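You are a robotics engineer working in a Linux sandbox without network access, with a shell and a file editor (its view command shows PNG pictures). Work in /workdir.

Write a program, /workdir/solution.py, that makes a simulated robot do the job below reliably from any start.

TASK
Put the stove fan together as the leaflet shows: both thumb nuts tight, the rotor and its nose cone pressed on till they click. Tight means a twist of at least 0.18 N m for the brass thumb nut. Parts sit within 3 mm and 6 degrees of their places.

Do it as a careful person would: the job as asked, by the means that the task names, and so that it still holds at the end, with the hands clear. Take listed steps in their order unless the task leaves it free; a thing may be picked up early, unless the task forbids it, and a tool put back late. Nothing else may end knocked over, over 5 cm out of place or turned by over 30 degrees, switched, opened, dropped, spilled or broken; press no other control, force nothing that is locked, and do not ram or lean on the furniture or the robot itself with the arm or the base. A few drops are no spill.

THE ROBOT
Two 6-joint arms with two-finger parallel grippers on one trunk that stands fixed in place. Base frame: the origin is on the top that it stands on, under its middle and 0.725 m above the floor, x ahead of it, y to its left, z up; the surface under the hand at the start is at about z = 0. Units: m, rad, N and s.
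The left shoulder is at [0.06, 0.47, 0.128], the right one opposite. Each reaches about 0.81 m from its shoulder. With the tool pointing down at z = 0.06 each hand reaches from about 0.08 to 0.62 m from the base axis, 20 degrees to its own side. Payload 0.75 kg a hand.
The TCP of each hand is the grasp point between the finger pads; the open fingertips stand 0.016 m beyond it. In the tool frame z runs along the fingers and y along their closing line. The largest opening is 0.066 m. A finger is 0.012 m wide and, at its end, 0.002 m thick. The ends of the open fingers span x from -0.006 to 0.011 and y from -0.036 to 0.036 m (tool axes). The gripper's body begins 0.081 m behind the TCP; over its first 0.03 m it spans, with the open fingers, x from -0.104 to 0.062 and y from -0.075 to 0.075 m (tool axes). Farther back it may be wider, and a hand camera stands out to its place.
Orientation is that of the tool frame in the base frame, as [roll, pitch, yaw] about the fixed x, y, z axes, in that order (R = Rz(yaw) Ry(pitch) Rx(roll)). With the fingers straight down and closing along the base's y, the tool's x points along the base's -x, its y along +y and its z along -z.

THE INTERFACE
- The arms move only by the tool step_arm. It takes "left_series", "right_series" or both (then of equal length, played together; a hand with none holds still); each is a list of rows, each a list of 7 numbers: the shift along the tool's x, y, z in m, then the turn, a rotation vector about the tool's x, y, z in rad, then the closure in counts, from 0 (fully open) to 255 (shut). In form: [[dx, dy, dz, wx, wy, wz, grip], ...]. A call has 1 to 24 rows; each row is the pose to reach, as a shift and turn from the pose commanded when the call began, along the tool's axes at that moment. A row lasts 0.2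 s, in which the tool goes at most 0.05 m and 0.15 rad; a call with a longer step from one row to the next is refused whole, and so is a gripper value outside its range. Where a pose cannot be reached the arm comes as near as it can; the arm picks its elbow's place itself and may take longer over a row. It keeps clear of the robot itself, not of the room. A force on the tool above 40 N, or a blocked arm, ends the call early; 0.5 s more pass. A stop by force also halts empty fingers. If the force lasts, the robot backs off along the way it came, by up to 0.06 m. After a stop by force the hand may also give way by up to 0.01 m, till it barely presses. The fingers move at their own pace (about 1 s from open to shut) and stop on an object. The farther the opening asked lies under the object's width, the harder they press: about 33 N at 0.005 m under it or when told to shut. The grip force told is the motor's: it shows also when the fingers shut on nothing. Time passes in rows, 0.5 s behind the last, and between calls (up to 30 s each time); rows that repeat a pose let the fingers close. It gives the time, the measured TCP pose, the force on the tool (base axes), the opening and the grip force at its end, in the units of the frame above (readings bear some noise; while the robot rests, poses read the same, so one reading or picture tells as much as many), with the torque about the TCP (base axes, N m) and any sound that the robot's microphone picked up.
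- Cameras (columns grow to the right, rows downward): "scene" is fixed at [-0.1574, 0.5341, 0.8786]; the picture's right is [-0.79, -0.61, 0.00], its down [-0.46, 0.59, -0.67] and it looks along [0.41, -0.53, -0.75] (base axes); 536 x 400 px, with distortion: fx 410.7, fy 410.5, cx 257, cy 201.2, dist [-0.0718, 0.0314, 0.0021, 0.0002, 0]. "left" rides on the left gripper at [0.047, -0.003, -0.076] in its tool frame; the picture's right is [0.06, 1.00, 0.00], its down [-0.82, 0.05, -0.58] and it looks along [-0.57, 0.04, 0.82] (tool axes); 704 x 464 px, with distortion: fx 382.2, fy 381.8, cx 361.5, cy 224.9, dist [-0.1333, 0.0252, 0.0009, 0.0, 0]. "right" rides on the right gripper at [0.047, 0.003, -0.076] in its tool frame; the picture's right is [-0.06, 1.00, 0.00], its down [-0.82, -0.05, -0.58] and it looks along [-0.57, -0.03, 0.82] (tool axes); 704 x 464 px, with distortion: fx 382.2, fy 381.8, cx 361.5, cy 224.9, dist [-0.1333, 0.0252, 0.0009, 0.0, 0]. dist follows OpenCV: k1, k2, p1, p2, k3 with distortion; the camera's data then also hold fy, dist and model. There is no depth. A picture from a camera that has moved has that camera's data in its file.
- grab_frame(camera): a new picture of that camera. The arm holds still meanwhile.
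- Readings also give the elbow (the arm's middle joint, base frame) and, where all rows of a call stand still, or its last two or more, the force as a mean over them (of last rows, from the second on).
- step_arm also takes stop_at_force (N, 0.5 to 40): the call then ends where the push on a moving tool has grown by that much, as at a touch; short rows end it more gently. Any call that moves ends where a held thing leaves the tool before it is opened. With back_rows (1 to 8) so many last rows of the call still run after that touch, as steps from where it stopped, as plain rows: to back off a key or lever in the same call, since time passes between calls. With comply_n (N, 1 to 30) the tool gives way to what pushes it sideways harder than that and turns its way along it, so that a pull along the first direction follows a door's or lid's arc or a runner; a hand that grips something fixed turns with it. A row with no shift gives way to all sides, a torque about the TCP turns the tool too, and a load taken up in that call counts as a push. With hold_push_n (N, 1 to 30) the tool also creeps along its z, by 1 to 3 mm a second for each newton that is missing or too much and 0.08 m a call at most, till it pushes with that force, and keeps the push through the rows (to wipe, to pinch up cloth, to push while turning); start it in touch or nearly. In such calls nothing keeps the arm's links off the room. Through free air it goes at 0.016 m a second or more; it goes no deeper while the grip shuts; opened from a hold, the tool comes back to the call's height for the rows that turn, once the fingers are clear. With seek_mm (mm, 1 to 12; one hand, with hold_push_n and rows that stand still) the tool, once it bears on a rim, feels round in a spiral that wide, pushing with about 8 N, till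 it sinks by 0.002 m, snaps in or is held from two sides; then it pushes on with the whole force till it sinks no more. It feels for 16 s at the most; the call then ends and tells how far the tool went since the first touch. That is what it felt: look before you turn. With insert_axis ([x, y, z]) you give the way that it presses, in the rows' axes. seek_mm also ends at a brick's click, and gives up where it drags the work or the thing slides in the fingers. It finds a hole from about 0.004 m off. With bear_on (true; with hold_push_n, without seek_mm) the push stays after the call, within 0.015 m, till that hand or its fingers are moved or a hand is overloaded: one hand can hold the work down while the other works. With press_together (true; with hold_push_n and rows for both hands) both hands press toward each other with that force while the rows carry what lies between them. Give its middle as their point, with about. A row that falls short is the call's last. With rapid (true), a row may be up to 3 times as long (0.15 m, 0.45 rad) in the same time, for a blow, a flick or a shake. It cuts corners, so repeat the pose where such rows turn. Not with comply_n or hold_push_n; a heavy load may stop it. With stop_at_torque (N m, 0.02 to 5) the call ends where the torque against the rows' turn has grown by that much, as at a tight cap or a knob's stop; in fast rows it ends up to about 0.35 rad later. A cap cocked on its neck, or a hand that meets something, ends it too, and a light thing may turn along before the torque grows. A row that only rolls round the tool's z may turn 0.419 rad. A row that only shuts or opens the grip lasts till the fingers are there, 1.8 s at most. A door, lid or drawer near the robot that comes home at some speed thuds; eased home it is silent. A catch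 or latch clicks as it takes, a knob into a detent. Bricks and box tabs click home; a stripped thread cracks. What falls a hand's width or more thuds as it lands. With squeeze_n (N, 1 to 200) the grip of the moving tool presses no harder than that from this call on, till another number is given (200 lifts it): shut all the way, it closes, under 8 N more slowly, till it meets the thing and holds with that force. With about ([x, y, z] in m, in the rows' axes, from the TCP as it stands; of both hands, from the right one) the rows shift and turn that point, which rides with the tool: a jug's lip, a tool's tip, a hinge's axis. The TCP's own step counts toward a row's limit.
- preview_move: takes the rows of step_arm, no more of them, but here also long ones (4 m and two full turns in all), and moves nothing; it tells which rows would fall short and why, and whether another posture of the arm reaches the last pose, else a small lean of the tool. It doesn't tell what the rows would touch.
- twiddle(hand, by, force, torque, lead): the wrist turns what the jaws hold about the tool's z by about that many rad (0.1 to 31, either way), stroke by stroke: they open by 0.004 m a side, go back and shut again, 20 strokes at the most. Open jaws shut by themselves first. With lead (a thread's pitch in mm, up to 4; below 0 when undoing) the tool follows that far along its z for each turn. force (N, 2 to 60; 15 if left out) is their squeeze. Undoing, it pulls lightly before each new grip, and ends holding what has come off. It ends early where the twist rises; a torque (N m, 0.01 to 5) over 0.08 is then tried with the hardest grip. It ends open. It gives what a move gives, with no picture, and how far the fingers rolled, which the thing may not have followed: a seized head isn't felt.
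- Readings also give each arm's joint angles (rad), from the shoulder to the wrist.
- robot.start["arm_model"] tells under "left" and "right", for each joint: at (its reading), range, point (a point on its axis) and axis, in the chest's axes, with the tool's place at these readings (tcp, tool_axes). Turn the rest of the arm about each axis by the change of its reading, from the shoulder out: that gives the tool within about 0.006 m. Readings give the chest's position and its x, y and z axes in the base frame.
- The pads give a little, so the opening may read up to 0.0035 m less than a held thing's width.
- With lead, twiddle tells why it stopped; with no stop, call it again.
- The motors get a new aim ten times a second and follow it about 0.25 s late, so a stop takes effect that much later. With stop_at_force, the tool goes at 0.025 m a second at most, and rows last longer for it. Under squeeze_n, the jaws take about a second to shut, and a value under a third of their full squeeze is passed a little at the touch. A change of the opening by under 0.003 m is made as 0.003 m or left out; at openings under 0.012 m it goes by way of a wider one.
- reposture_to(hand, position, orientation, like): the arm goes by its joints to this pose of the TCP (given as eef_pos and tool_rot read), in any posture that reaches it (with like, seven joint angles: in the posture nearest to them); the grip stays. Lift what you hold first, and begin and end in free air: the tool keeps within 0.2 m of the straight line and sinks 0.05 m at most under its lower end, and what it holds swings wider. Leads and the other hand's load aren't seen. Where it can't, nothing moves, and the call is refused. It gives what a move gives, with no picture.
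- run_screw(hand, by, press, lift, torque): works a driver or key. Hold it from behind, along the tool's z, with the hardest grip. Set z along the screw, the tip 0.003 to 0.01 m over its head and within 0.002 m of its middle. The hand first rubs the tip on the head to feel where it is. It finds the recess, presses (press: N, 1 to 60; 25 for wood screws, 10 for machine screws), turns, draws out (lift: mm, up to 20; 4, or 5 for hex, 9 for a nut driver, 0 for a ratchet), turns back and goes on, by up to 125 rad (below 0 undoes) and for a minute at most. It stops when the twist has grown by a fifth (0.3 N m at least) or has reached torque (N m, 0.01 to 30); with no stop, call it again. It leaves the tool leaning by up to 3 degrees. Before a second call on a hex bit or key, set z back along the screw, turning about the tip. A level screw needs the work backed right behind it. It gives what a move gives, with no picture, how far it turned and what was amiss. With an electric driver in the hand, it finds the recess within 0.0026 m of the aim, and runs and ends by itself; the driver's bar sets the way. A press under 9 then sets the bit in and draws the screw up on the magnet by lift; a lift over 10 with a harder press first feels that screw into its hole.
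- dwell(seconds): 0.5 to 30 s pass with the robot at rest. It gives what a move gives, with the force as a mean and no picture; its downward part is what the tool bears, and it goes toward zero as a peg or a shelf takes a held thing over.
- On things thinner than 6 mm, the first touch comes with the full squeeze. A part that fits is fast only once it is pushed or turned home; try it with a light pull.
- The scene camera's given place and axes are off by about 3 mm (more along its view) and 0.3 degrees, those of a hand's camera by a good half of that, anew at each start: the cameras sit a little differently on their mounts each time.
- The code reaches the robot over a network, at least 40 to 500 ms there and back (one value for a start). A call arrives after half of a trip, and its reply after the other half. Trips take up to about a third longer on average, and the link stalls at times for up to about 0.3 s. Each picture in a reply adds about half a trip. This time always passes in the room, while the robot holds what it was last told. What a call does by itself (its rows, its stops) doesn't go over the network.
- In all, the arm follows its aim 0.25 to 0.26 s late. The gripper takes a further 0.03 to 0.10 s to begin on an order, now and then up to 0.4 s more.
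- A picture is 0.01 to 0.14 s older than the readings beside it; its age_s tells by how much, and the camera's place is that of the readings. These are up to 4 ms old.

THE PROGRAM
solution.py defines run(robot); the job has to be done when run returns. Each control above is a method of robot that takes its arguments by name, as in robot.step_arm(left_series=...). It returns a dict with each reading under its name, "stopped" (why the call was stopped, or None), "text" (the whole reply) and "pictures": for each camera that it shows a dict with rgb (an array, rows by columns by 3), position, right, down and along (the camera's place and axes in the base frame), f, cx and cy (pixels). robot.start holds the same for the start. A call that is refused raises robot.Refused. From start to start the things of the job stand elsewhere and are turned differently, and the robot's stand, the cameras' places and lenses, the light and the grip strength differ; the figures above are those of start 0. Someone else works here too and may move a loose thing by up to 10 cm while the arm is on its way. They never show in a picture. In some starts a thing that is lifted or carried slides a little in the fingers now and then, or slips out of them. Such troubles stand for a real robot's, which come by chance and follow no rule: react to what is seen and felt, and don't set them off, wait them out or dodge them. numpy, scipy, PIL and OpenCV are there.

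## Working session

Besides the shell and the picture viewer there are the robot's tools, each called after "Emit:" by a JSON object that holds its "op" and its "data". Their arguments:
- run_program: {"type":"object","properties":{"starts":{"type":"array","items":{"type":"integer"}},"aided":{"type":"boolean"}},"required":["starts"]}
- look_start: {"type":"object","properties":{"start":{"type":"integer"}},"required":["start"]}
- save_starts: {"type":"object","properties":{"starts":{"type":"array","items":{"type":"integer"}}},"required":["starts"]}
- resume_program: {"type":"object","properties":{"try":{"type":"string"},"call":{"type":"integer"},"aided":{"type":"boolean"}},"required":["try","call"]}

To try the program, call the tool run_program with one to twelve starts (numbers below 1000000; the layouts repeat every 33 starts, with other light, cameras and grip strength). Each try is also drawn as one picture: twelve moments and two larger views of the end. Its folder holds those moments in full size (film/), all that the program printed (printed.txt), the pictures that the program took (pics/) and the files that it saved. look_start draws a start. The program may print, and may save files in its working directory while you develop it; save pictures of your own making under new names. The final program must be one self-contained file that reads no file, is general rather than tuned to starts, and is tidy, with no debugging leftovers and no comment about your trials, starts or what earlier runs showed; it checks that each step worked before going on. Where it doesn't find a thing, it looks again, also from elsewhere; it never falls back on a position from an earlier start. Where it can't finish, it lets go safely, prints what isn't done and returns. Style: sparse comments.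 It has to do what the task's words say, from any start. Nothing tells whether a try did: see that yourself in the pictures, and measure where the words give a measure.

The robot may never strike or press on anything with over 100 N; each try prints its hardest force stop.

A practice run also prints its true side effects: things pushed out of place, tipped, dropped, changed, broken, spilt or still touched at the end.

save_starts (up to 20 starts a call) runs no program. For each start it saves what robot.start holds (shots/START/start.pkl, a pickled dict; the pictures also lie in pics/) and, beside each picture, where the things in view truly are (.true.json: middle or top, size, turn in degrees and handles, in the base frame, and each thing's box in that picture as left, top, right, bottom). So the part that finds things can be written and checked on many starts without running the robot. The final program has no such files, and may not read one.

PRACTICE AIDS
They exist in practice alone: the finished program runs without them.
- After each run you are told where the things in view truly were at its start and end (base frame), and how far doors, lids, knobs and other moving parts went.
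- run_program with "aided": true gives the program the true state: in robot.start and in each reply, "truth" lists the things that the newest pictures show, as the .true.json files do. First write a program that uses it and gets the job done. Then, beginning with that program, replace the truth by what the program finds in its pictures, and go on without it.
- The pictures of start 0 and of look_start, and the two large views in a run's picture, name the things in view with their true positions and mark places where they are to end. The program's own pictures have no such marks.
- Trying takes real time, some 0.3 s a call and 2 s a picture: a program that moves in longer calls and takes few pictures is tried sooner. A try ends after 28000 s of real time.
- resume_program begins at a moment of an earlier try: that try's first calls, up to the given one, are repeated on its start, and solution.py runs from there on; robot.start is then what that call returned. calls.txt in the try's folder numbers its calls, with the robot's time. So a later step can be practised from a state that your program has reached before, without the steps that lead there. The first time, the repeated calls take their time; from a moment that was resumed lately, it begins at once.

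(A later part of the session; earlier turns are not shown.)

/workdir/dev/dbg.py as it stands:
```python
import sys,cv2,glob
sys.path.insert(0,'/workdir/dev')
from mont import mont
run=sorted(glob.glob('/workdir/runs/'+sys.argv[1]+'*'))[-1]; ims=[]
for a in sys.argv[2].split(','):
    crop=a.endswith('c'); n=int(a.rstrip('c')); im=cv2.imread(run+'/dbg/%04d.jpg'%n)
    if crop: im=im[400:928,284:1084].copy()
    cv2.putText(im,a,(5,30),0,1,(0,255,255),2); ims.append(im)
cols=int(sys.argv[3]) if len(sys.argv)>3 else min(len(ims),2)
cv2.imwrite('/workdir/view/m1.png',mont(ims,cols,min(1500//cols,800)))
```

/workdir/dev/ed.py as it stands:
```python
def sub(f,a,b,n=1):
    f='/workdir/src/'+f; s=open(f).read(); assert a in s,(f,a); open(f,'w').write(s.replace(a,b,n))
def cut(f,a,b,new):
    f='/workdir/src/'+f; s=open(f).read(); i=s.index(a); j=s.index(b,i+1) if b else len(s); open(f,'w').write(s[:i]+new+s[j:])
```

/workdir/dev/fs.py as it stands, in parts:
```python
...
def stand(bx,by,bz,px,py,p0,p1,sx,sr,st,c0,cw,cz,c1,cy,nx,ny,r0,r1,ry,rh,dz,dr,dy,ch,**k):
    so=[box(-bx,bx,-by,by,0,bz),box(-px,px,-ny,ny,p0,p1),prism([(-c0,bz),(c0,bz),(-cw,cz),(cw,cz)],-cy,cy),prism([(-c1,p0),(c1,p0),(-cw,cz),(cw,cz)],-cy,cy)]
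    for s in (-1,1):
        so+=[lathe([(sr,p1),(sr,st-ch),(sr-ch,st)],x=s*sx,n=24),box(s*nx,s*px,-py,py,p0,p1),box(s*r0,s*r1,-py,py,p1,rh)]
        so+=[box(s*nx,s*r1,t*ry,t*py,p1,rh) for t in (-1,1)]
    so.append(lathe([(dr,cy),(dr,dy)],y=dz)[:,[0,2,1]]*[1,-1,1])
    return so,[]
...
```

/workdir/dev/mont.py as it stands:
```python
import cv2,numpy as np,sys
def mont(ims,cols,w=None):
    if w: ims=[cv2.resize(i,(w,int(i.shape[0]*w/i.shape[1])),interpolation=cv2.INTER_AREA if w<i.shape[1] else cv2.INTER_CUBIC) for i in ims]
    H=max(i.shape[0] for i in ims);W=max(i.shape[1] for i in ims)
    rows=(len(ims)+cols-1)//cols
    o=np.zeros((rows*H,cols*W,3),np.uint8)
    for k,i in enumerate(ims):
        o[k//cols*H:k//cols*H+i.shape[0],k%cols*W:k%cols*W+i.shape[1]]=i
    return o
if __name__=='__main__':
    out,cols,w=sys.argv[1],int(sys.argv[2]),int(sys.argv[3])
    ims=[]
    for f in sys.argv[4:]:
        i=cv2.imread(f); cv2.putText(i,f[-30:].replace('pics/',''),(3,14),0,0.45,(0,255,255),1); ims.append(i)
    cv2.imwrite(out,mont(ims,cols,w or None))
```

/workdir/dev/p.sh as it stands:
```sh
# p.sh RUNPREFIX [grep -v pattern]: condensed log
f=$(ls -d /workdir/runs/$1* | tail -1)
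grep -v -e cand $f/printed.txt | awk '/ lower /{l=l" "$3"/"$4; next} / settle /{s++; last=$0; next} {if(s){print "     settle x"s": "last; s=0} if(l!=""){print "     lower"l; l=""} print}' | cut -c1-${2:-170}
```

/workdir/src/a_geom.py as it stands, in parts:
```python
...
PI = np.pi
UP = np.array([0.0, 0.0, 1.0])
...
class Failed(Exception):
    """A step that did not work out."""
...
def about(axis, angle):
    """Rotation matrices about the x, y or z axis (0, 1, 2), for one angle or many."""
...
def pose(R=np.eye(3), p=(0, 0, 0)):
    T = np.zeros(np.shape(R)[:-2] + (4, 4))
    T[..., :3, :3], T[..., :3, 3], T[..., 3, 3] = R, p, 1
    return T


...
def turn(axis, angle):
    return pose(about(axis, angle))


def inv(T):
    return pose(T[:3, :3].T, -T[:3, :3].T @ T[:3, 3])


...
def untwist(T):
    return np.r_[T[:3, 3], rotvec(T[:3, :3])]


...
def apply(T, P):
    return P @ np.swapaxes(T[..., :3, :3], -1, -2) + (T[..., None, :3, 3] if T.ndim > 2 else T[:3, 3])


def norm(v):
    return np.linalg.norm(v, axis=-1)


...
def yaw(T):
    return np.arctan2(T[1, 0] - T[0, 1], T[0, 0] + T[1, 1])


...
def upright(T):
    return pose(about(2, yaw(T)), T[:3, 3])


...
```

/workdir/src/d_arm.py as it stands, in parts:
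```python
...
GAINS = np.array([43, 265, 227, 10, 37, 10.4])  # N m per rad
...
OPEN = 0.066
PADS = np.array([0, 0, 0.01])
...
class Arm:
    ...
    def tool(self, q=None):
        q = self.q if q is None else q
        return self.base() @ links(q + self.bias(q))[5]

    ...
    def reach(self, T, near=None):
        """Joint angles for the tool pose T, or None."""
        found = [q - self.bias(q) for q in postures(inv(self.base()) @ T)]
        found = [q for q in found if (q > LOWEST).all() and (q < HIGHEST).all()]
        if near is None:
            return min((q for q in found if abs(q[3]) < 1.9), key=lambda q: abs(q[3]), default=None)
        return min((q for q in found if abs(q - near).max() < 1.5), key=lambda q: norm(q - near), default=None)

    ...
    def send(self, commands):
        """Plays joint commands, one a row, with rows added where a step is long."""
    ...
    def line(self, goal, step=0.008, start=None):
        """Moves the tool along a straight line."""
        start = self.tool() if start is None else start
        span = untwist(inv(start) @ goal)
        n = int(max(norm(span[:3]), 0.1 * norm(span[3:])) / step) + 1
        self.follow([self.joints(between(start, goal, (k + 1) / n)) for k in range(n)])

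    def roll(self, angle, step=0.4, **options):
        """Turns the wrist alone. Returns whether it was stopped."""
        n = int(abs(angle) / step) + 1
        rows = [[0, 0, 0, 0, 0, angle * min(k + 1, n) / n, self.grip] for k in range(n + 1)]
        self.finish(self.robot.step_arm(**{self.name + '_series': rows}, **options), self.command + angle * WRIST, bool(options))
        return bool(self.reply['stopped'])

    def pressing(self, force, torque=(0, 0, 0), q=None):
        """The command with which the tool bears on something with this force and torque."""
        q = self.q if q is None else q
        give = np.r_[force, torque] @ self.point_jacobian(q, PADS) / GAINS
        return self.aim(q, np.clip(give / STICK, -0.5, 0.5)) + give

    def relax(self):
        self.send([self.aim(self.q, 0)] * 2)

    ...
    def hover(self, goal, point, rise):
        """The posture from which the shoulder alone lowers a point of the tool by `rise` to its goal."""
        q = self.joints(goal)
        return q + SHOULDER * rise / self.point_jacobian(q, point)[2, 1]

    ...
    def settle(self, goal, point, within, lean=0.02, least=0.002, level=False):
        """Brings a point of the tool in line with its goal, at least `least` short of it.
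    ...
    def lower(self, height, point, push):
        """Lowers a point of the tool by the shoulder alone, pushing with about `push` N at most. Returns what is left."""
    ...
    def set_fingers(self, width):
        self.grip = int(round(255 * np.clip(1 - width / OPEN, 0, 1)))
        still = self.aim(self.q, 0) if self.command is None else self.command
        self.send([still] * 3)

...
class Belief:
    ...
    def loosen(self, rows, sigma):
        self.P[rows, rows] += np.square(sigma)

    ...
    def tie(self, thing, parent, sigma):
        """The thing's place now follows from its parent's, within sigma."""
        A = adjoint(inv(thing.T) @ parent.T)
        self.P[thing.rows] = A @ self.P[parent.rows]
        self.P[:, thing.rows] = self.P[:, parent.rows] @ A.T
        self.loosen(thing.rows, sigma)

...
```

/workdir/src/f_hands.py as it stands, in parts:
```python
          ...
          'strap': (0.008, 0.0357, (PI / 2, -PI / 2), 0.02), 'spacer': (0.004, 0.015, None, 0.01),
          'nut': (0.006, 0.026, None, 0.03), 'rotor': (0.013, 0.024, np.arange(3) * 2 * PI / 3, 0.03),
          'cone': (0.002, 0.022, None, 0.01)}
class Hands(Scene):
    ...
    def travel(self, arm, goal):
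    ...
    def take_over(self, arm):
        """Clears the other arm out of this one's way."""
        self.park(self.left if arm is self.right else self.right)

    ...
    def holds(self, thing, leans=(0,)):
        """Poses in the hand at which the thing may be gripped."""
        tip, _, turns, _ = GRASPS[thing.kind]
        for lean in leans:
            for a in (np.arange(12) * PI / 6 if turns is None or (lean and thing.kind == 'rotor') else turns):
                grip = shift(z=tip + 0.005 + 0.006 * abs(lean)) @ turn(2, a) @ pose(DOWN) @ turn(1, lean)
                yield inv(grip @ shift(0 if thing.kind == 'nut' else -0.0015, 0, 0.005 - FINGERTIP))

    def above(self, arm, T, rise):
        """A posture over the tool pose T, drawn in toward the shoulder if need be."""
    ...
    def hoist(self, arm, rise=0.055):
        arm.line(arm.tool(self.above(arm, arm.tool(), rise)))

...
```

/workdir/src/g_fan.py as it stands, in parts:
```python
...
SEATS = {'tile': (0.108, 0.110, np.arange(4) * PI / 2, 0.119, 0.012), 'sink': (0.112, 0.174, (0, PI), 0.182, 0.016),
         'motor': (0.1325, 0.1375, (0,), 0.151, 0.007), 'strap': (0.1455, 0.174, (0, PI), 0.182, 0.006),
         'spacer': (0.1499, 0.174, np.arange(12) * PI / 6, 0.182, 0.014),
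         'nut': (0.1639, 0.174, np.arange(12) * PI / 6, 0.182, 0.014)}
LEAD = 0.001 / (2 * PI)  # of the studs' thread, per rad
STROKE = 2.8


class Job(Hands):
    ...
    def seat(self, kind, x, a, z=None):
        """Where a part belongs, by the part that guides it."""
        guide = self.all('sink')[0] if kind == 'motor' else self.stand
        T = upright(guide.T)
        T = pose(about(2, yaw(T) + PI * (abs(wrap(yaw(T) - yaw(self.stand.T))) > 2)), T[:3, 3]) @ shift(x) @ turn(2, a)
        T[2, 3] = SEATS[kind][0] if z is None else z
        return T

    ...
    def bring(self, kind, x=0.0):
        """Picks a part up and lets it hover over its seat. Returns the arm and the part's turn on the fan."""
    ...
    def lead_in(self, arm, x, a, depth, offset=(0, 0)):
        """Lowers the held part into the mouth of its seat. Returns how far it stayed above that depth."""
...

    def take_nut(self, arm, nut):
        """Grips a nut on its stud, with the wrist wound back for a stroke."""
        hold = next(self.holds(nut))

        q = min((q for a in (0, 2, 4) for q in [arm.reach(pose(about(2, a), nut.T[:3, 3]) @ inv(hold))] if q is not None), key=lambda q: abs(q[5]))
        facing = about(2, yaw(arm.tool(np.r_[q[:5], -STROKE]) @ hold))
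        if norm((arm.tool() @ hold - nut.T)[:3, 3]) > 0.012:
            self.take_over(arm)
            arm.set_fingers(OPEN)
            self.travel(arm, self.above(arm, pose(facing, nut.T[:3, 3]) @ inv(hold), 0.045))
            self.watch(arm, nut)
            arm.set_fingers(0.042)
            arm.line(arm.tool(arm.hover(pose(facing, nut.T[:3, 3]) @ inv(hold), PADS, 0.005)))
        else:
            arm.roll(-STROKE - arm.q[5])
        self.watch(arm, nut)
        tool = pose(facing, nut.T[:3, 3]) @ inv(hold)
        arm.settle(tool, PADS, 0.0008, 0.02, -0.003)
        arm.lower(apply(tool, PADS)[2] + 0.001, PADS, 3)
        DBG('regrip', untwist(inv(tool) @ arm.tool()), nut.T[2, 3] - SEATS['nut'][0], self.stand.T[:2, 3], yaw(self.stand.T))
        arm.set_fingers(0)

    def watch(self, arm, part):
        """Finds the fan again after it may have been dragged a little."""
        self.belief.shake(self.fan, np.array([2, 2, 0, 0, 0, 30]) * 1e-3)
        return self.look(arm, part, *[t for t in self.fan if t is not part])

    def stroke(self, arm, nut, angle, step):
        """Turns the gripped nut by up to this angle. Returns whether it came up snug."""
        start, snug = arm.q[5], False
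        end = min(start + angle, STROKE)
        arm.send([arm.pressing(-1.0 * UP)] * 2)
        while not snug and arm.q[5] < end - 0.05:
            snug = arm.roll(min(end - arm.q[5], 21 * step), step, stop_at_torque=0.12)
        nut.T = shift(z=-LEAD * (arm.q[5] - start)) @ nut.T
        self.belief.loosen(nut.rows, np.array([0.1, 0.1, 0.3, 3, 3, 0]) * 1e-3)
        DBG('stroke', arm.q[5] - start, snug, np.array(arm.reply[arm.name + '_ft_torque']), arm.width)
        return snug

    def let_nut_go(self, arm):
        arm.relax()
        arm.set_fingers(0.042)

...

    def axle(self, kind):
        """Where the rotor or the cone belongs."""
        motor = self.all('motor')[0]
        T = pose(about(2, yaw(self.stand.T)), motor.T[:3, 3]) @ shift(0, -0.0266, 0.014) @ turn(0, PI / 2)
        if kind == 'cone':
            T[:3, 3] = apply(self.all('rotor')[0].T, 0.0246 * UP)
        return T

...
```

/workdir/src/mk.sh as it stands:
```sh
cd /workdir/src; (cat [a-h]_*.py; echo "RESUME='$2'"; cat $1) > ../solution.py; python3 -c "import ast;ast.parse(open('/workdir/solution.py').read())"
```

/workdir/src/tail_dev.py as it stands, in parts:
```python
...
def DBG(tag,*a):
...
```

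Emit:
{"op": "resume_program", "data": {"try": "019_start12", "call": 569, "aided": true}}

```text
start 12: the program ran to its end; ended at 1113 s after 149 calls; force stops 0; side effects: sf nut1 is still touched; picture: runs/020_start12/film.png
truly, at the start (base frame, m): stove fan stand middle [0.192, -0.126, 0.087], turned -87.0 degrees; thermoelectric tile middle [0.321, 0.231, 0.016], turned -61.0 degrees; finned heat sink middle [0.184, 0.074, 0.028], turned -142.0 degrees; fan motor middle [0.375, 0.021, 0.014], turned -122.0 degrees; motor strap middle [0.03, 0.155, 0.009], turned 104.0 degrees; steel spacer middle [0.226, 0.35, 0.007], turned -153.0 degrees; steel spacer middle [0.307, -0.435, 0.007], turned -101.0 degrees; brass thumb nut middle [0.32, -0.106, 0.008], turned -92.0 degrees; brass thumb nut middle [0.375, -0.085, 0.008], turned -28.0 degrees; three-vaned rotor middle [0.227, -0.315, 0.016], turned -164.0 degrees; nose cone middle [0.434, -0.308, 0.01], turned -63.0 degrees; tile rest middle [0.321, 0.231, 0.007], turned -61.0 degrees
truly, at the end (base frame, m): stove fan stand middle [0.202, -0.008, 0.087], turned -13.0 degrees; finned heat sink middle [0.202, -0.007, 0.14], turned -13.0 degrees; fan motor middle [0.199, -0.021, 0.147], turned -12.0 degrees; motor strap middle [0.202, -0.007, 0.155], turned 167.0 degrees; brass thumb nut middle [0.167, 0.0, 0.172], turned -89.0 degrees; three-vaned rotor middle [0.227, -0.315, 0.016], turned -164.0 degrees; nose cone middle [0.434, -0.308, 0.01], turned -63.0 degrees; tile rest middle [0.32, 0.232, 0.007], turned -61.0 degrees; leaflet middle [0.548, 0.157, 0.118], turned -92.0 degrees
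.7 -10.2   0.  -13.8  17.4 -46.3] [-5.2 -0.  45.5 14.1  0.2 41.5] -13.6
   704 settle [ -2.7 -11.    0.  -21.8  19.1 -51.6] [-5.5  4.4 39.6 14.  10.6 46.5] -14.0
   705 settle [ -2.9 -12.1   0.  -25.9  19.9 -57.7] [-5.7  4.5 41.2 13.9 14.2 52.5] -14.5
   706 settle [ -3.  -13.1   0.  -29.7  20.6 -58.8] [-5.7  3.2 42.2 13.9 17.7 53.5] -14.2
   707 settle [ -3.1 -13.1   0.  -32.2  21.3 -60.6] [-5.6  4.6 38.7 14.  21.5 55.5] -13.8
   708 settle [ -3.3 -12.9   0.  -34.   21.5 -64. ] [-4.9  4.9 35.1 13.8 24.7 59.5] -12.8
   709 settle [ -3.2 -13.3   0.  -34.8  21.5 -64.4] [-5.3 -1.1 36.6 13.6 24.9 59.5] -10.4
   710 settle [ -3.3 -13.4   0.  -35.8  21.8 -64.3] [-5.2 -2.6 36.1 13.7 26.1 59.5] -9.6
   711 settle [ -3.4 -13.6   0.  -37.4  22.5 -64.4] [-5.3  2.2 34.9 14.1 28.3 59.5] -11.5
   712 settle [ -3.4 -13.6   0.  -40.8  23.3 -64.3] [-5.2  3.2 30.2 14.1 33.6 59.5] -10.6
   713 settle [ -3.4 -14.    0.  -43.2  23.7 -64.4] [-5.3  1.7 29.5 14.1 36.3 59.5] -9.6
   714 settle [ -3.3 -14.    0.  -45.9  24.2 -62.6] [-5.5  1.6 25.6 14.  40.4 57.5] -8.4
   715 settle [ -3.5 -14.3   0.  -47.2  24.2 -62.3] [-5.2 -5.2 25.9 13.7 41.6 57.5] -5.3
   716 lower -7.4 0.0
 716 regrip [-12.4   4.7   6.4 -14.8 -69.   62.2] 0.6 [197.9 -11.3] -166.7
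   [718] stopped in row 3 (right hand): the held thing left the tool; the commanded pose is now the measured one
Traceback (most recent call last):
  File "solution.py", line 1594, in run
    try: step()
         ~~~~^^
  File "solution.py", line 1535, in <lambda>
    ('tight', lambda k=k: self.tighten(k)) for k in (1, 0, 1)] + [(kind, lambda kind=kind: self.press_on(kind)) for kind in ('rotor', 'cone')]
                          ~~~~~~~~~~~~^^^
  File "solution.py", line 1415, in tighten
    tight = self.wring(arm, torque, 3) or self.stroke(arm, nut, 2 * STROKE, 0.1) and self.wring(arm, torque, 25)
            ~~~~~~~~~~^^^^^^^^^^^^^^^^
  File "solution.py", line 1425, in wring
    arm.send([arm.pressing(-12 * UP)] * 3)
    ~~~~~~~~^^^^^^^^^^^^^^^^^^^^^^^^^^^^^^
  File "solution.py", line 597, in send
    self.finish(self.robot.step_arm(**self.series(path[k:k + 24])), path[k:k + 24][-1])
    ~~~~~~~~~~~^^^^^^^^^^^^^^^^^^^^^^^^^^^^^^^^^^^^^^^^^^^^^^^^^^^^^^^^^^^^^^^^^^^^^^^^
  File "solution.py", line 581, in finish
    raise Failed(f"the {self.name} arm was stopped: {reply['stopped']}")
<run_path>.Failed: the right arm was stopped: stopped in row 3 (right hand): the held thing left the tool; the commanded pose is now the measured one
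```

```bash
cd /workdir; sh dev/p.sh 020 130 | grep -v -e 'lower' -e hold | head -120 | cut -c1-125; grep -A8 '^69[0-9] look' runs/020_start12/printed.txt | head -24 | cut -c1-120
```

```text
===== 10 tight call 569
572 look right nut 0.92/1.0 stand 0.00/0.0 sink 0.78/0.4 motor 0.59/0.8 strap 0.81/0.4 nut 0.94/0.6 spacer 0.00/0.0 spacer 0.
575 look right nut 0.89/1.0 stand 0.00/0.0 sink 0.80/0.4 motor 0.62/0.5 strap 0.85/0.4 nut 0.88/0.6 spacer 0.00/0.0 spacer 0.
     settle x2:    576 settle [-0.5  0.4 -0.   4.6  4.2  0.2] [-1.  -9.7  2.7  5.1 -4.5 -1. ] 3.8
 578 regrip [ 0.2 -0.7  0.5  5.8  0.7 -0.3] 1.1 [198.4 -14.7] -106.9
 581 wring 23.0 [-140.  -10.   10.] [-0.7  6.4 16.4] 23.2 [163.   -9.1 184.6]
 582 wring 26.0 [-140.   80.   30.] [-0.4  6.4 16.6] 23.2 [163.1  -9.1 184.5]
 583 wring 26.0 [-150.   70.   40.] [-0.5  5.9 18.3] 23.2 [163.1  -9.3 184.1]
   [586] stopped in row 14 (right hand): the torque grew by the amount asked; the commanded pose is now the measured one
 586 stroke 3330.0 True [-300.  -70. -130.] 23.0
 589 wring 19.0 [240. -90. 140.] [-1.4  2.9  9.1] 23.0 [160.3  -9.6 183.6]
 590 wring 21.0 [-100.   10.  110.] [-0.3  8.5 18.7] 23.2 [160.3  -9.6 183.3]
 591 wring 17.0 [270. -40. 140.] [-2.1  2.5  9.7] 23.2 [160.4  -9.6 183.3]
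 592 wring 23.0 [230. -10. 100.] [-1.5  2.3 15.6] 23.2 [160.3  -9.6 183.1]
 593 wring 21.0 [150. -20. 150.] [-1.1  3.2 10.4] 23.2 [160.3  -9.6 183.1]
 594 wring 21.0 [150. -40. 130.] [-2.9  3.6 10.5] 23.2 [160.3  -9.6 183.1]
 595 wring 21.0 [ 220. -120.  150.] [-1.9 -0.3  9.1] 23.2 [160.2  -9.6 183.1]
 596 wring 21.0 [230. -40. 120.] [-2.1  0.  10.2] 23.2 [160.1  -9.5 183.1]
 597 wring 21.0 [-110.   10.  120.] [-1.5  6.1 15.4] 23.2 [160.1  -9.6 183. ]
 598 wring 19.0 [240. -80. 130.] [-1.7 -0.9  9.2] 23.2 [160.1  -9.5 183.1]
 599 wring 19.0 [-90.  20. 150.] [-1.2  6.7 16.1] 23.2 [160.1  -9.6 183. ]
 600 wring 19.0 [240. -60.  90.] [-2.6 -0.8  9.7] 23.2 [160.1  -9.4 182.9]
 601 wring 19.0 [180. -30. 100.] [-2.   0.3 10.1] 23.2 [160.1  -9.5 183.1]
 602 wring 21.0 [-110.    0.  140.] [-1.3  5.9 16. ] 23.2 [160.1  -9.6 182.9]
 603 wring 20.0 [170.   0. 130.] [-1.5  1.1  9.1] 23.2 [160.2  -9.4 182.8]
 604 wring 17.0 [ 80. -20. 190.] [-2.2  2.2 11.6] 23.2 [160.2  -9.4 182.8]
 605 wring 17.0 [210.  10. 100.] [-2.   2.2 11.9] 23.2 [160.2  -9.4 182.8]
 606 wring 18.0 [200. -20. 140.] [-1.7  0.4 10.9] 23.2 [160.2  -9.4 182.8]
 607 wring 17.0 [ 10. -10. 150.] [-0.6  6.5 12.5] 23.2 [160.1  -9.6 182.7]
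 608 wring 16.0 [ 10. -20. 160.] [-0.7  6.7 12. ] 23.2 [160.2  -9.5 182.7]
 609 wring 14.0 [-90.  20. 180.] [ 0.5  9.9 18.8] 23.2 [160.2  -9.6 182.6]
 610 wring 18.0 [-70.  10. 170.] [-0.1  5.7 12.3] 23.2 [160.2  -9.6 182.6]
 611 wring 17.0 [120. -40. 150.] [-0.3  3.7 11.2] 23.2 [160.2  -9.6 182.6]
 612 wring 19.0 [110. -40. 150.] [-1.2  3.5 12.3] 23.2 [160.2  -9.6 182.6]
 613 wring 19.0 [210.  70. 130.] [-1.5  4.2 10. ] 23.2 [160.2  -9.6 182.5]
617 look right nut 0.92/1.0 stand 0.00/0.0 sink 0.76/0.4 motor 0.59/0.5 strap 0.84/0.4 nut 0.82/0.5 spacer 0.00/0.0 spacer 0.
     settle x2:    618 settle [ 0.1  0.   0.  -2.5 -2.5  3.7] [  1.1 -13.4  -2.7  -3.    3.   -2.6] 7.1
 620 regrip [ 0.1  0.1 -0.3 -5.2  1.5 -4.6] 0.5 [198.  -14.3] -134.1
 623 wring 12.0 [-110.  -20.  150.] [ 0.4  8.4 18.7] 23.3 [162.5  -8.2 184.3]
 624 wring 14.0 [-150.  -30.  180.] [-0.5  6.2 17.8] 23.2 [162.5  -8.2 184.2]
 625 wring 16.0 [-140.  -70.  140.] [-0.8  6.  17.6] 23.3 [162.6  -8.3 184.2]
   [627] stopped in row 2 (right hand): the torque grew by the amount asked; the commanded pose is now the measured one
 627 stroke 32.0 True [-110.   80. -190.] 23.2
 630 wring 16.0 [-70. -80. 160.] [ 0.3  8.9 19.3] 23.2 [162.7  -8.2 183.6]
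 631 wring 17.0 [-90. -30. 140.] [ 0.2  8.8 18.6] 23.2 [162.7  -8.4 183.4]
 632 wring 14.0 [ 150. -140.  180.] [-2.1  0.1 11.1] 23.2 [162.7  -8.4 183.5]
 633 wring 16.0 [ 130. -180.  150.] [-0.3  3.2 13.2] 23.2 [162.7  -8.4 183.4]
 634 wring 14.0 [ 110. -150.  160.] [-0.7  3.9 13.4] 23.2 [162.8  -8.4 183.4]
 635 wring 17.0 [190. -30. 210.] [-1.   4.  12.8] 23.2 [162.9  -8.4 183.4]
 636 wring 14.0 [ 230. -220.  150.] [-2.2 -0.7 10.5] 23.2 [162.8  -8.4 183.4]
 637 wring 19.0 [-70. -20. 150.] [-0.5  8.4 18.2] 23.2 [162.8  -8.4 183.4]
 638 wring 13.0 [ 180. -210.  180.] [-1.3  3.4 11.4] 23.2 [162.9  -8.4 183.4]
 639 wring 17.0 [-110.   40.  150.] [-1.9  4.6 15. ] 23.2 [162.9  -8.6 183.3]
 640 wring 16.0 [ 80. -50. 190.] [-0.5  4.1 13.3] 23.2 [162.9  -8.6 183.3]
 641 wring 19.0 [190. -50. 190.] [-0.9  3.5 14. ] 23.2 [163.   -8.6 183.3]
 642 wring 18.0 [ 20. -20. 140.] [-1.   9.3 18.7] 23.2 [163.   -8.7 183.2]
 643 wring 15.0 [180. -40. 180.] [-0.1  7.1 15.6] 23.2 [162.9  -8.7 183.2]
 644 wring 16.0 [ 150. -100.  210.] [-0.2  6.1 16.1] 23.2 [162.9  -8.8 183.2]
 645 wring 16.0 [260. -50. 200.] [-1.8  2.5 11.8] 23.2 [162.9  -8.8 183.2]
 646 wring 17.0 [240. -70. 190.] [-2.2  2.6  9.9] 23.2 [163.   -8.8 183.2]
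 647 wring 12.0 [ 110. -170.  210.] [ 0.1  7.5 15.8] 23.2 [162.9  -8.8 183.2]
 648 wring 18.0 [130. -30. 130.] [-1.   7.  16.2] 23.2 [162.9  -8.8 183.2]
 649 wring 15.0 [120. -70. 180.] [-1.6  3.3 13.8] 23.2 [162.9  -8.8 183.2]
 650 wring 13.0 [100. -10. 180.] [-0.6  4.9 13.3] 23.2 [162.9  -8.8 183.2]
 651 wring 15.0 [110. -50. 200.] [-1.2  5.  14. ] 23.2 [163.   -8.9 183.1]
 652 wring 16.0 [120. -70. 210.] [-1.5  4.3 13.3] 23.2 [163.   -9.  183.1]
 653 wring 16.0 [180. -70. 210.] [-1.1  2.6 10.6] 23.2 [163.   -9.  183.1]
 654 wring 16.0 [260. -30. 220.] [-1.6  2.4  9. ] 23.2 [163.   -9.1 183.1]
658 look right nut 0.90/1.0 stand 0.00/0.0 sink 0.79/0.4 motor 0.63/0.5 strap 0.88/0.4 nut 0.85/0.6 spacer 0.00/0.0 spacer 0.
     settle x1:    658 settle [ 0.5 -0.2  0.  18.2  0.4 -7.8] [ -3.1 -10.4  24.4   4.3 -26.6   4.8] -2.4
 658 regrip [ 0.2  0.6  2.4  8.6 10.   7.9] 0.6 [198.3 -15.2] -146.2
 661 wring 9.0 [ 160. -240.  170.] [-3.2  2.8  9.1] 25.0 [162.7  -8.9 182.9]
 662 wring 16.0 [ 210. -120.  200.] [-1.8  2.8 10.3] 25.0 [162.6  -9.1 183. ]
 663 wring 14.0 [270. -50. 180.] [-1.8  2.2  9.7] 25.0 [162.7  -9.1 182.8]
   [665] stopped in row 2 (right hand): the torque grew by the amount asked; the commanded pose is now the measured one
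 665 stroke 35.0 True [-150.   10. -290.] 24.8
 668 wring 21.0 [-90.  20.  10.] [-2.   8.9 16.2] 24.7 [162.5 -10.  182.4]
 669 wring 28.0 [-60.  30. -20.] [-0.3 10.9 16.3] 24.6 [162.6 -10.2 181.8]
 670 wring 31.0 [-30.  70. -20.] [ 0.4  9.6 14.8] 24.5 [162.4 -10.2 181.4]
 671 wring 37.0 [ 20.  30. -90.] [-0.4  7.9 12.2] 24.1 [162.3 -10.5 180.9]
 672 wring 33.0 [190.  20. -90.] [-1.2  3.4  9.1] 23.8 [162.3 -10.5 180.4]
 673 wring 37.0 [180. -10. -90.] [-1.6  2.6  9.1] 23.5 [162.4 -10.5 179.9]
 674 wring 31.0 [270.   0. -30.] [-1.1  1.8  9.3] 23.2 [162.5 -10.5 179.3]
 675 wring 30.0 [60. 50. 20.] [-1.4  5.4 10.9] 23.2 [162.5 -10.5 178.9]
 676 wring 22.0 [100.  70. 110.] [ 0.   5.6 10.9] 23.2 [162.4 -10.5 178.6]
 677 wring 23.0 [320.  60.  90.] [-0.3  3.8  9.5] 23.2 [162.4 -10.6 178.1]
 678 wring 17.0 [ 190. -160.  100.] [-1.2  2.6 11.4] 23.2 [162.3 -10.6 177.6]
 679 wring 18.0 [250.  10. 140.] [-2.4  3.   9.7] 23.2 [162.3 -10.6 177.2]
 680 wring 14.0 [170.   0. 170.] [-1.3  2.9 11.2] 23.2 [162.1 -10.7 176.9]
 681 wring 17.0 [150.  30. 240.] [-0.6  2.2 11.8] 23.2 [162.1 -10.7 176.5]
 682 wring 9.0 [110. -30. 240.] [ 0.   5.4 12. ] 23.2 [162.  -10.8 176.5]
 683 wring 16.0 [260.  20. 240.] [-0.9  2.6 10.4] 23.2 [162.1 -10.8 176.4]
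 684 wring 14.0 [280.  40. 260.] [-0.5  2.7 10.3] 23.2 [162.4 -10.6 176.5]
 685 wring 10.0 [-110.  -30.  240.] [ 1.1  7.9 18.2] 23.2 [162.4 -10.5 176.2]
 686 wring 12.0 [-110.  100.  310.] [ 0.3  5.2 15.7] 23.2 [162.4 -10.5 176.1]
 687 wring 11.0 [-60. 100. 260.] [-0.3  6.1 15.5] 23.2 [162.4 -10.5 176.1]
 688 wring 10.0 [-40.  90. 280.] [-0.4  5.9 15.1] 23.2 [162.4 -10.5 176.1]
 689 wring 11.0 [210. -10. 280.] [-2.1 -1.2 10.4] 23.2 [162.4 -10.5 176.1]
 690 wring 7.0 [-60. -30. 240.] [ 0.1  8.4 17.9] 23.2 [162.5 -10.7 176. ]
 691 wring 9.0 [280.  30. 290.] [-1.3  1.2 12.6] 23.2 [162.5 -10.7 176. ]
 692 wring 10.0 [280. -10. 300.] [-1.5  2.8 10.5] 23.2 [162.5 -10.7 176. ]
696 look right nut 0.18/1.0 stand 0.00/0.0 sink 0.34/0.4 motor 0.34/0.5 strap 0.12/0.4 nut 0.09/0.4 spacer 0.00/0.0 spacer 0.
     settle x20:    715 settle [ -3.5 -14.3   0.  -47.2  24.2 -62.3] [-5.2 -5.2 25.9 13.7 41.6 57.5] -5.3
 716 regrip [-12.4   4.7   6.4 -14.8 -69.   62.2] 0.6 [197.9 -11.3] -166.7
   [718] stopped in row 3 (right hand): the held thing left the tool; the commanded pose is now the measured one
Traceback (most recent call last):
  File "solution.py", line 1594, in run
    try: step()
         ~~~~^^
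  File "solution.py", line 1535, in <lambda>
    ('tight', lambda k=k: self.tighten(k)) for k in (1, 0, 1)] + [(kind, lambda kind=kind: self.press_on(kind)) for kind in (
                          ~~~~~~~~~~~~^^^
  File "solution.py", line 1415, in tighten
    tight = self.wring(arm, torque, 3) or self.stroke(arm, nut, 2 * STROKE, 0.1) and self.wring(arm, torque, 25)
            ~~~~~~~~~~^^^^^^^^^^^^^^^^
  File "solution.py", line 1425, in wring
    arm.send([arm.pressing(-12 * UP)] * 3)
    ~~~~~~~~^^^^^^^^^^^^^^^^^^^^^^^^^^^^^^
  File "solution.py", line 597, in send
    self.finish(self.robot.step_arm(**self.series(path[k:k + 24])), path[k:k + 24][-1])
696 look right nut 0.18/1.0 stand 0.00/0.0 sink 0.34/0.4 motor 0.34/0.5 strap 0.12/0.4 nut 0.09/0.4 spacer 0.00/0.0 spac
   696 settle [ -1.8  -7.4  -0.   27.8   7.3 -12.6] [ -5.3 -35.3  85.   13.  -57.3   7.6] -8.6
   697 settle [ -2.3  -6.9  -0.   21.3   9.7 -17.7] [ -4.6 -20.6  73.4  14.  -46.1  13.5] -12.1
   698 settle [ -2.3  -7.8  -0.   17.1  10.4 -22. ] [ -4.9 -19.7  73.2  13.8 -41.7  17.5] -12.5
   699 settle [ -2.4  -7.1  -0.   11.5  11.8 -26.6] [ -4.5 -12.1  60.9  14.  -31.4  22.5] -12.5
   700 settle [ -2.4  -7.6  -0.    4.   13.4 -31.6] [ -4.5  -7.1  53.3  14.  -20.9  27.5] -12.6
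   701 settle [ -2.4  -8.5  -0.    0.3  14.1 -36. ] [ -4.9  -7.   54.   13.8 -17.4  31.5] -12.8
   702 settle [ -2.6  -9.2  -0.   -7.4  15.8 -40.9] [-4.9 -2.1 47.9 13.8 -7.3 36.5] -13.3
   703 settle [ -2.7 -10.2   0.  -13.8  17.4 -46.3] [-5.2 -0.  45.5 14.1  0.2 41.5] -13.6
```

```bash
cd /workdir/dev; python3 - <<'EOF'
from ed import *
sub('f_hands.py',"'nut': (0.006, 0.026, None, 0.03)","'nut': (0.0075, 0.0255, None, 0.03)")
sub('g_fan.py','STROKE = 2.8\n','STROKE = 2.8\nFLATS = PI / 4  # of a thumb nut\n')
cut('g_fan.py','    def take_nut(','    def watch(','''    def take_nut(self, arm, nut):
        """Grips a nut on its stud by two flats, with the wrist wound back for a stroke."""
        hold = next(self.holds(nut))
        facings = [turn(2, k * FLATS) @ inv(hold) for k in range(8)]
        facing = min(((q[5], k) for k, F in enumerate(facings) for q in [arm.reach(upright(nut.T) @ F)]
                      if q is not None and q[5] > -STROKE - 0.05))[1]

        def goal():
            return upright(nut.T) @ facings[facing]

        if norm((arm.tool() @ hold - nut.T)[:3, 3]) > 0.02:
            self.take_over(arm)
            arm.set_fingers(OPEN)
            self.travel(arm, self.above(arm, goal(), 0.045))
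            self.watch(arm, nut)
            arm.set_fingers(0.042)
        else:
            arm.roll(arm.reach(goal())[5] - arm.q[5])
        arm.line(arm.tool(arm.hover(goal(), PADS, 0.005)))
        self.watch(arm, nut)
        arm.settle(goal(), PADS, 0.0008, 0.02, 0.0)
        arm.lower(apply(goal(), PADS)[2] + 0.0005, PADS, 3)
        DBG('regrip', untwist(inv(goal()) @ arm.tool()), nut.T[2, 3] - SEATS['nut'][0], self.stand.T[:2, 3], yaw(self.stand.T))
        arm.set_fingers(0)

''')
cut('g_fan.py','    def stroke(','    def axle(','''    def let_nut_go(self, arm, nut, turned):
        """Opens and lifts the fingers a little, and notes where the nut's flats now are."""
        hold = next(self.holds(nut))
        nut.T = pose(about(2, yaw(arm.tool() @ hold)), nut.T[:3, 3] - LEAD * turned * UP)
        self.belief.loosen(nut.rows, np.array([0.1, 0.1, 0.3, 3, 3, 0]) * 1e-3)
        arm.relax()
        arm.set_fingers(0.042)
        arm.line(arm.tool(arm.hover(nut.T @ inv(hold), PADS, 0.006)))

    def run_down(self, x):
        """Starts a nut on its stud and turns it down to just over its spacer, so that the sink stays level."""
        arm, a = self.bring('nut', x)
        left = self.lead_in(arm, x, a, 0.008)
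        DBG('in', 'nut', left)
        nut = arm.held
        nut.T, nut.present, nut.mounted = self.seat('nut', x, 0, (arm.tool() @ arm.hold)[2, 3]), True, True
        arm.held, arm.load = None, 0.0
        self.belief.tie(nut, self.stand, np.array([0.5, 0.5, 0.7, 10, 10, 1]) * 1e-3)
        for _ in range(12):
            start = arm.q[5]
            arm.send([arm.pressing(-1.0 * UP)] * 2)
            snug = arm.roll(min((nut.T[2, 3] - SEATS['nut'][0] - 0.0008) / LEAD, STROKE - start), 0.3, stop_at_torque=0.15)
            DBG('stroke', arm.q[5] - start, snug, np.array(arm.reply[arm.name + '_ft_torque']), arm.width)
            self.let_nut_go(arm, nut, arm.q[5] - start)
            if snug or nut.T[2, 3] - SEATS['nut'][0] < 0.001:
                break
            self.take_nut(arm, nut)
        self.hoist(arm, 0.045)

    def tighten(self, k, torque):
        """Turns a nut, holding the fan down by it, until the wrist bears this torque."""
        nut = [t for t in self.fan if t.kind == 'nut'][k]
        arm = self.right
        for _ in range(5):
            self.take_nut(arm, nut)
            start, borne = arm.q[5], 0
            arm.send([arm.pressing(-9 * UP)] * 3)
            while borne < torque and arm.q[5] < STROKE - 0.3:
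                arm.roll(0.05 if arm.q[5] < start + 0.1 else 0.3 if borne < 0.1 else 0.12, 0.06)
                borne = GAINS[5] * (arm.command[5] - arm.q[5])
                DBG('wring', arm.q[5] - start, borne, np.array(arm.reply[arm.name + '_ft_torque']), np.array(arm.reply[arm.name + '_force']) / 1e3, arm.width, arm.tool()[:3, 3])
            self.let_nut_go(arm, nut, arm.q[5] - start)
            if borne >= torque:
                self.watch(arm, nut)
                DBG('tight', nut.T[2, 3] - SEATS['nut'][0], self.stand.T[:2, 3], yaw(self.stand.T))
                return self.hoist(arm, 0.045)
        raise Failed('a thumb nut does not come tight')

''')
sub('g_fan.py','''('tight', lambda k=k: self.tighten(k)) for k in (1, 0, 1)]''','''('tight', lambda k=k, t=t: self.tighten(k, t)) for k, t in ((1, 0.2), (0, 0.31), (1, 0.31))]''')
EOF
cd ../src; sh mk.sh tail_dev.py /workdir/runs/019_start12/ck10.pkl
```

```text
(no output)
```

Emit:
{"op": "resume_program", "data": {"try": "019_start12", "call": 569, "aided": true}}

```text
start 12: the program ran to its end; ended at 1158 s after 163 calls; force stops 1, the hardest at 41 N; side effects: sf sink is still touched; sf rotor is still touched; picture: runs/021_start12/film.png
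truly, at the start (base frame, m): stove fan stand middle [0.192, -0.126, 0.087], turned -87.0 degrees; thermoelectric tile middle [0.321, 0.231, 0.016], turned -61.0 degrees; finned heat sink middle [0.184, 0.074, 0.028], turned -142.0 degrees; fan motor middle [0.375, 0.021, 0.014], turned -122.0 degrees; motor strap middle [0.03, 0.155, 0.009], turned 104.0 degrees; steel spacer middle [0.226, 0.35, 0.007], turned -153.0 degrees; steel spacer middle [0.307, -0.435, 0.007], turned -101.0 degrees; brass thumb nut middle [0.32, -0.106, 0.008], turned -92.0 degrees; brass thumb nut middle [0.375, -0.085, 0.008], turned -28.0 degrees; three-vaned rotor middle [0.227, -0.315, 0.016], turned -164.0 degrees; nose cone middle [0.434, -0.308, 0.01], turned -63.0 degrees; tile rest middle [0.321, 0.231, 0.007], turned -61.0 degrees
truly, at the end (base frame, m): stove fan stand middle [0.187, -0.024, 0.087], turned -11.0 degrees; thermoelectric tile middle [0.187, -0.025, 0.11], turned -101.0 degrees; finned heat sink middle [0.186, -0.024, 0.14], turned -10.0 degrees; fan motor middle [0.184, -0.037, 0.148], turned -10.0 degrees; motor strap middle [0.186, -0.025, 0.155], turned 170.0 degrees; steel spacer middle [0.222, -0.031, 0.157], turned -124.0 degrees; steel spacer middle [0.152, -0.018, 0.157], turned -109.0 degrees; brass thumb nut middle [0.152, -0.018, 0.172], turned -58.0 degrees; brass thumb nut middle [0.223, -0.031, 0.172], turned -93.0 degrees; three-vaned rotor middle [0.175, -0.065, 0.161], turned -9.0 degrees; nose cone middle [0.434, -0.308, 0.01], turned -63.0 degrees; tile rest middle [0.32, 0.232, 0.007], turned -61.0 degrees; leaflet middle [0.548, 0.157, 0.118], turned -92.0 degrees
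0.2 -9.5 -8.4  4.2] 3.3
   717 settle [ 0.5  2.5 -3.3 -9.6 -0.6 -0.8] [-8.2 -6.9 10.2 -2.5  3.7 -0.8] 3.3
   718 settle [ 0.3 -0.  -3.  -1.6  1.4 -5.1] [-3.5 -7.  10.4 -1.  -3.2 -5.8] 3.0
719 hold rotor 0.74 [-0.  -0.   0.1  0.5 -0.4 -0.1] w 22.7
 719 gap rotor [ 0.6  0.3 20.3]
721 hold rotor 0.74 [-0.   0.   0.1  0.2 -0.2 -0.1] w 22.7
 721 gap rotor [ 3.2 -1.  14.1]
723 hold rotor 0.74 [-0.  -0.  -0.3 -0.1  0.4 -0. ] w 22.7
 723 gap rotor [-0.1 -0.3 17.8]
   723 settle [-0.3  0.2  0.6 -5.4  5.4  0.9] [ 9.2  1.4  0.5 18.2  0.6 -6.5] -0.6
724 hold rotor 0.74 [ 0.  -0.   0.1 -0.  -0.  -0. ] w 22.7
 724 gap rotor [-0.3 -0.4 17.3]
726 hold rotor 0.74 [-0.   0.   0.  -0.1 -0.4 -0.2] w 22.7
 726 gap rotor [-0.2 -0.4  7.6]
727 hold rotor 0.75 [ 0.   0.   0.1  0.5 -0.1 -0. ] w 22.7
 727 gap rotor [-0.2 -0.4  7.6]
 728 squeeze 4 [-0.5  3.9 -0.9] [-2.  -7.6 -1.4] [-0.2 -1.  -1.1  0.9 -3.3 -4.6] [-4.9 -2.   0.2] 22.7
 729 squeeze 8 [ 4.1 15.6 -4.2] [ -2.6 -15.8  -0.7] [-0.8 -1.9 -0.8  1.2 -2.3 -4.8] [-5.4 -2.3  0.2] 22.7
 730 squeeze 12 [ 5.5 22.2 -1.4] [ -3.1 -20.8  -2.6] [-2.7 -3.4 -0.5  6.  -8.3  0.7] [-6.9 -2.7  0.3] 22.7
   [731] heard: snap
 731 squeeze 16 [ 9.7 28.2 -3.2] [ -6.9 -28.7   0.5] [ -5.3  -5.8   0.1  10.2 -14.4   1.6] [-10.9  -4.3   0.1] 22.8
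   [732] stops so far: 1, the hardest at 41 N
   [732] stopped in row 6 (left hand): the force on the tool passed its limit at 41 N (the readings are from after the stop); the commanded pose is now the measured one
Traceback (most recent call last):
  File "solution.py", line 1585, in run
    try: step()
         ~~~~^^
  File "solution.py", line 1526, in <lambda>
    ('tight', lambda k=k, t=t: self.tighten(k, t)) for k, t in ((1, 0.2), (0, 0.31), (1, 0.31))] + [(kind, lambda kind=kind: self.press_on(kind)) for kind in ('rotor', 'cone')]
                                                                                                                             ~~~~~~~~~~~~~^^^^^^
  File "solution.py", line 1508, in press_on
    clicked = self.squeeze(arm.tool() @ shift(z=self.gap(arm, kind)))
  File "solution.py", line 1472, in squeeze
    arm.finish(reply, command)
    ~~~~~~~~~~^^^^^^^^^^^^^^^^
  File "solution.py", line 581, in finish
    raise Failed(f"the {self.name} arm was stopped: {reply['stopped']}")
<run_path>.Failed: the left arm was stopped: stopped in row 6 (left hand): the force on the tool passed its limit at 41 N (the readings are from after the stop); the commanded pose is now the measured one
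```

```bash
cd /workdir; sh dev/p.sh 021 130 | grep -v -e 'lower' -e ' hold ' | awk '/ wring /{w=w" "int($3)":"int($4); next} {if(w!=""){print "   wring"w; w=""} print}' | cut -c1-420 | head -64; python3 dev/dbg.py 021 $(grep -e 'look left' -e 'hold rotor' runs/021_start12/printed.txt | awk '{print $1}' | sed -n '3p;5p;10p;$p' | paste -sd,) 2
```

```text
===== 10 tight call 569
572 look right nut 0.94/1.0 stand 0.00/0.0 sink 0.71/0.4 motor 0.49/0.6 strap 0.56/0.3 nut 0.00/0.0 spacer 0.00/0.0 spacer 0.00/0.
575 look right nut 0.90/1.0 stand 0.00/0.0 sink 0.71/0.3 motor 0.55/0.6 strap 0.55/0.3 nut 0.00/0.0 spacer 0.00/0.0 spacer 0.00/0.
     settle x2:    576 settle [-0.1 -0.   0.   1.3  1.7  3.4] [-0.8 -9.1  1.4  1.9 -1.4 -4.1] 3.9
 578 regrip [ 0.1 -0.3  0.7  2.3 -0.3 -3.5] 0.9 [198.8 -15.1] -107.8
   wring 41:93 89:114 147:31 444:62 744:62 1042:83 1344:62 1641:93 1943:72 2243:72 2540:104 2662:83 2957:135 3079:114 3194:166 3315:156 3432:187 3556:145 3666:249
603 look right nut 0.88/1.0 stand 0.00/0.0 sink 0.73/0.4 motor 0.49/0.3 strap 0.55/0.4 nut 0.81/1.0 spacer 0.74/0.4 spacer 0.00/0.
 603 tight 0.5 [197.2 -15.4] -121.7
===== 11 tight call 604
607 look right nut 0.92/1.0 stand 0.00/0.0 sink 0.73/0.4 motor 0.74/0.7 strap 0.81/0.4 nut 0.88/0.7 spacer 0.00/0.0 spacer 0.00/0.
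610 look right nut 0.91/1.0 stand 0.00/0.0 sink 0.62/0.4 motor 0.52/0.4 strap 0.00/0.0 nut 0.00/0.0 spacer 0.00/0.0 spacer 0.00/0.
     settle x1:    610 settle [-0.  -0.6  0.   3.3 -5.  -1.1] [  1.1 -12.   10.9  -3.5  -9.    2. ] 2.5
 613 regrip [ 0.3  0.8 -0.7  3.   9.7 -0.4] 0.8 [198.5 -14.8] -114.6
   wring 42:83 93:72 145:52 444:62 740:104 863:72 1159:114 1281:93 1583:72 1877:135 1997:135 2116:145 2236:145 2355:156 2473:176 2599:114 2714:166 2833:176 2955:156 3069:218 3194:166 3309:218 3426:249 3543:280 3659:322
644 look right nut 0.89/1.0 stand 0.00/0.0 sink 0.76/0.3 motor 0.62/0.3 strap 0.00/0.0 nut 0.00/0.0 spacer 0.00/0.0 spacer 0.00/0.
 644 tight 0.3 [198.4 -15. ] -132.9
===== 12 tight call 645
648 look right nut 0.92/1.0 stand 0.00/0.0 sink 0.77/0.4 motor 0.65/0.7 strap 0.76/0.4 nut 0.94/0.5 spacer 0.00/0.0 spacer 0.00/0.
651 look right nut 0.91/1.0 stand 0.00/0.0 sink 0.81/0.4 motor 0.56/0.5 strap 0.79/0.4 nut 0.91/0.6 spacer 0.00/0.0 spacer 0.00/0.
     settle x4:    654 settle [-0.3 -0.4  0.   8.3  3.1  0.2] [ -1.7  -9.5  12.7   4.8 -12.1  -1.8] 0.7
 654 regrip [-0.6  0.1 -0.7  8.   5.9 -0.2] 0.4 [199.6 -13.8] -130.7
   wring 17:343
661 look right nut 0.91/1.0 stand 0.00/0.0 sink 0.80/0.4 motor 0.55/0.6 strap 0.78/0.4 nut 0.93/0.6 spacer 0.00/0.0 spacer 0.00/0.
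 661 tight 0.4 [199.3 -14.1] -132.4
===== 13 rotor call 662
667 look right rotor 0.80/0.8
669 look right rotor 0.79/0.8
     settle x1:    671 settle [-0.4  0.5  0.  -4.6  6.1 -1.4] [  1.7 -26.4  -5.9   1.5   8.2   2.1] 7.8
 676 grip rotor 22.7 [  1.7   0.8   0.7   6.5 -16.2   0. ]
680 REFUSED reposture_to it found no way there; nothing moved
682 REFUSED reposture_to it found no way there; nothing moved
686 look left sink 0.74/0.9 stand 0.00/0.0 motor 0.78/0.5 strap 0.00/0.0 nut 0.83/0.9 nut 0.82/0.9 spacer 0.40/0.5 spacer 0.90/0.6
688 look left sink 0.69/0.7 stand 0.00/0.0 motor 0.84/0.4 strap 0.00/0.0 nut 0.78/0.9 nut 0.80/0.8 spacer 0.46/0.5 spacer 0.85/0.5
690 look left sink 0.65/0.6 stand 0.43/0.3 motor 0.82/0.4 strap 0.00/0.0 nut 0.77/0.9 nut 0.80/0.8 spacer 0.54/0.4 spacer 0.86/0.3
 692 gap rotor [-1.4  2.3 60. ]
 694 gap rotor [ 2.2 -0.2 32.1]
 696 gap rotor [ 0.7  0.7 16.4]
     settle x8:    703 settle [ 0.1  0.2 -3.5  3.6 -3.9 -2. ] [-12.4  -5.4   9.8 -18.1  -6.4   3.1] 3.5
 704 gap rotor [ 0.1 -0.1 19.8]
 706 gap rotor [ 2.5 -0.6 18.1]
 708 gap rotor [-0.3  1.2 21.2]
     settle x11:    718 settle [ 0.3 -0.  -3.  -1.6  1.4 -5.1] [-3.5 -7.  10.4 -1.  -3.2 -5.8] 3.0
 719 gap rotor [ 0.6  0.3 20.3]
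 721 gap rotor [ 3.2 -1.  14.1]
 723 gap rotor [-0.1 -0.3 17.8]
     settle x1:    723 settle [-0.3  0.2  0.6 -5.4  5.4  0.9] [ 9.2  1.4  0.5 18.2  0.6 -6.5] -0.6
 724 gap rotor [-0.3 -0.4 17.3]
 726 gap rotor [-0.2 -0.4  7.6]
 727 gap rotor [-0.2 -0.4  7.6]
 728 squeeze 4 [-0.5  3.9 -0.9] [-2.  -7.6 -1.4] [-0.2 -1.  -1.1  0.9 -3.3 -4.6] [-4.9 -2.   0.2] 22.7
 729 squeeze 8 [ 4.1 15.6 -4.2] [ -2.6 -15.8  -0.7] [-0.8 -1.9 -0.8  1.2 -2.3 -4.8] [-5.4 -2.3  0.2] 22.7
 730 squeeze 12 [ 5.5 22.2 -1.4] [ -3.1 -20.8  -2.6] [-2.7 -3.4 -0.5  6.  -8.3  0.7] [-6.9 -2.7  0.3] 22.7
   [731] heard: snap
 731 squeeze 16 [ 9.7 28.2 -3.2] [ -6.9 -28.7   0.5] [ -5.3  -5.8   0.1  10.2 -14.4   1.6] [-10.9  -4.3   0.1] 22.8
   [732] stops so far: 1, the hardest at 41 N
   [732] stopped in row 6 (left hand): the force on the tool passed its limit at 41 N (the readings are from after the stop); the 
Traceback (most recent call last):
  File "solution.py", line 1585, in run
    try: step()
         ~~~~^^
  File "solution.py", line 1526, in <lambda>
    ('tight', lambda k=k, t=t: self.tighten(k, t)) for k, t in ((1, 0.2), (0, 0.31), (1, 0.31))] + [(kind, lambda kind=kind: self.
                                                                                                                             ~~~~~
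  File "solution.py", line 1508, in press_on
```

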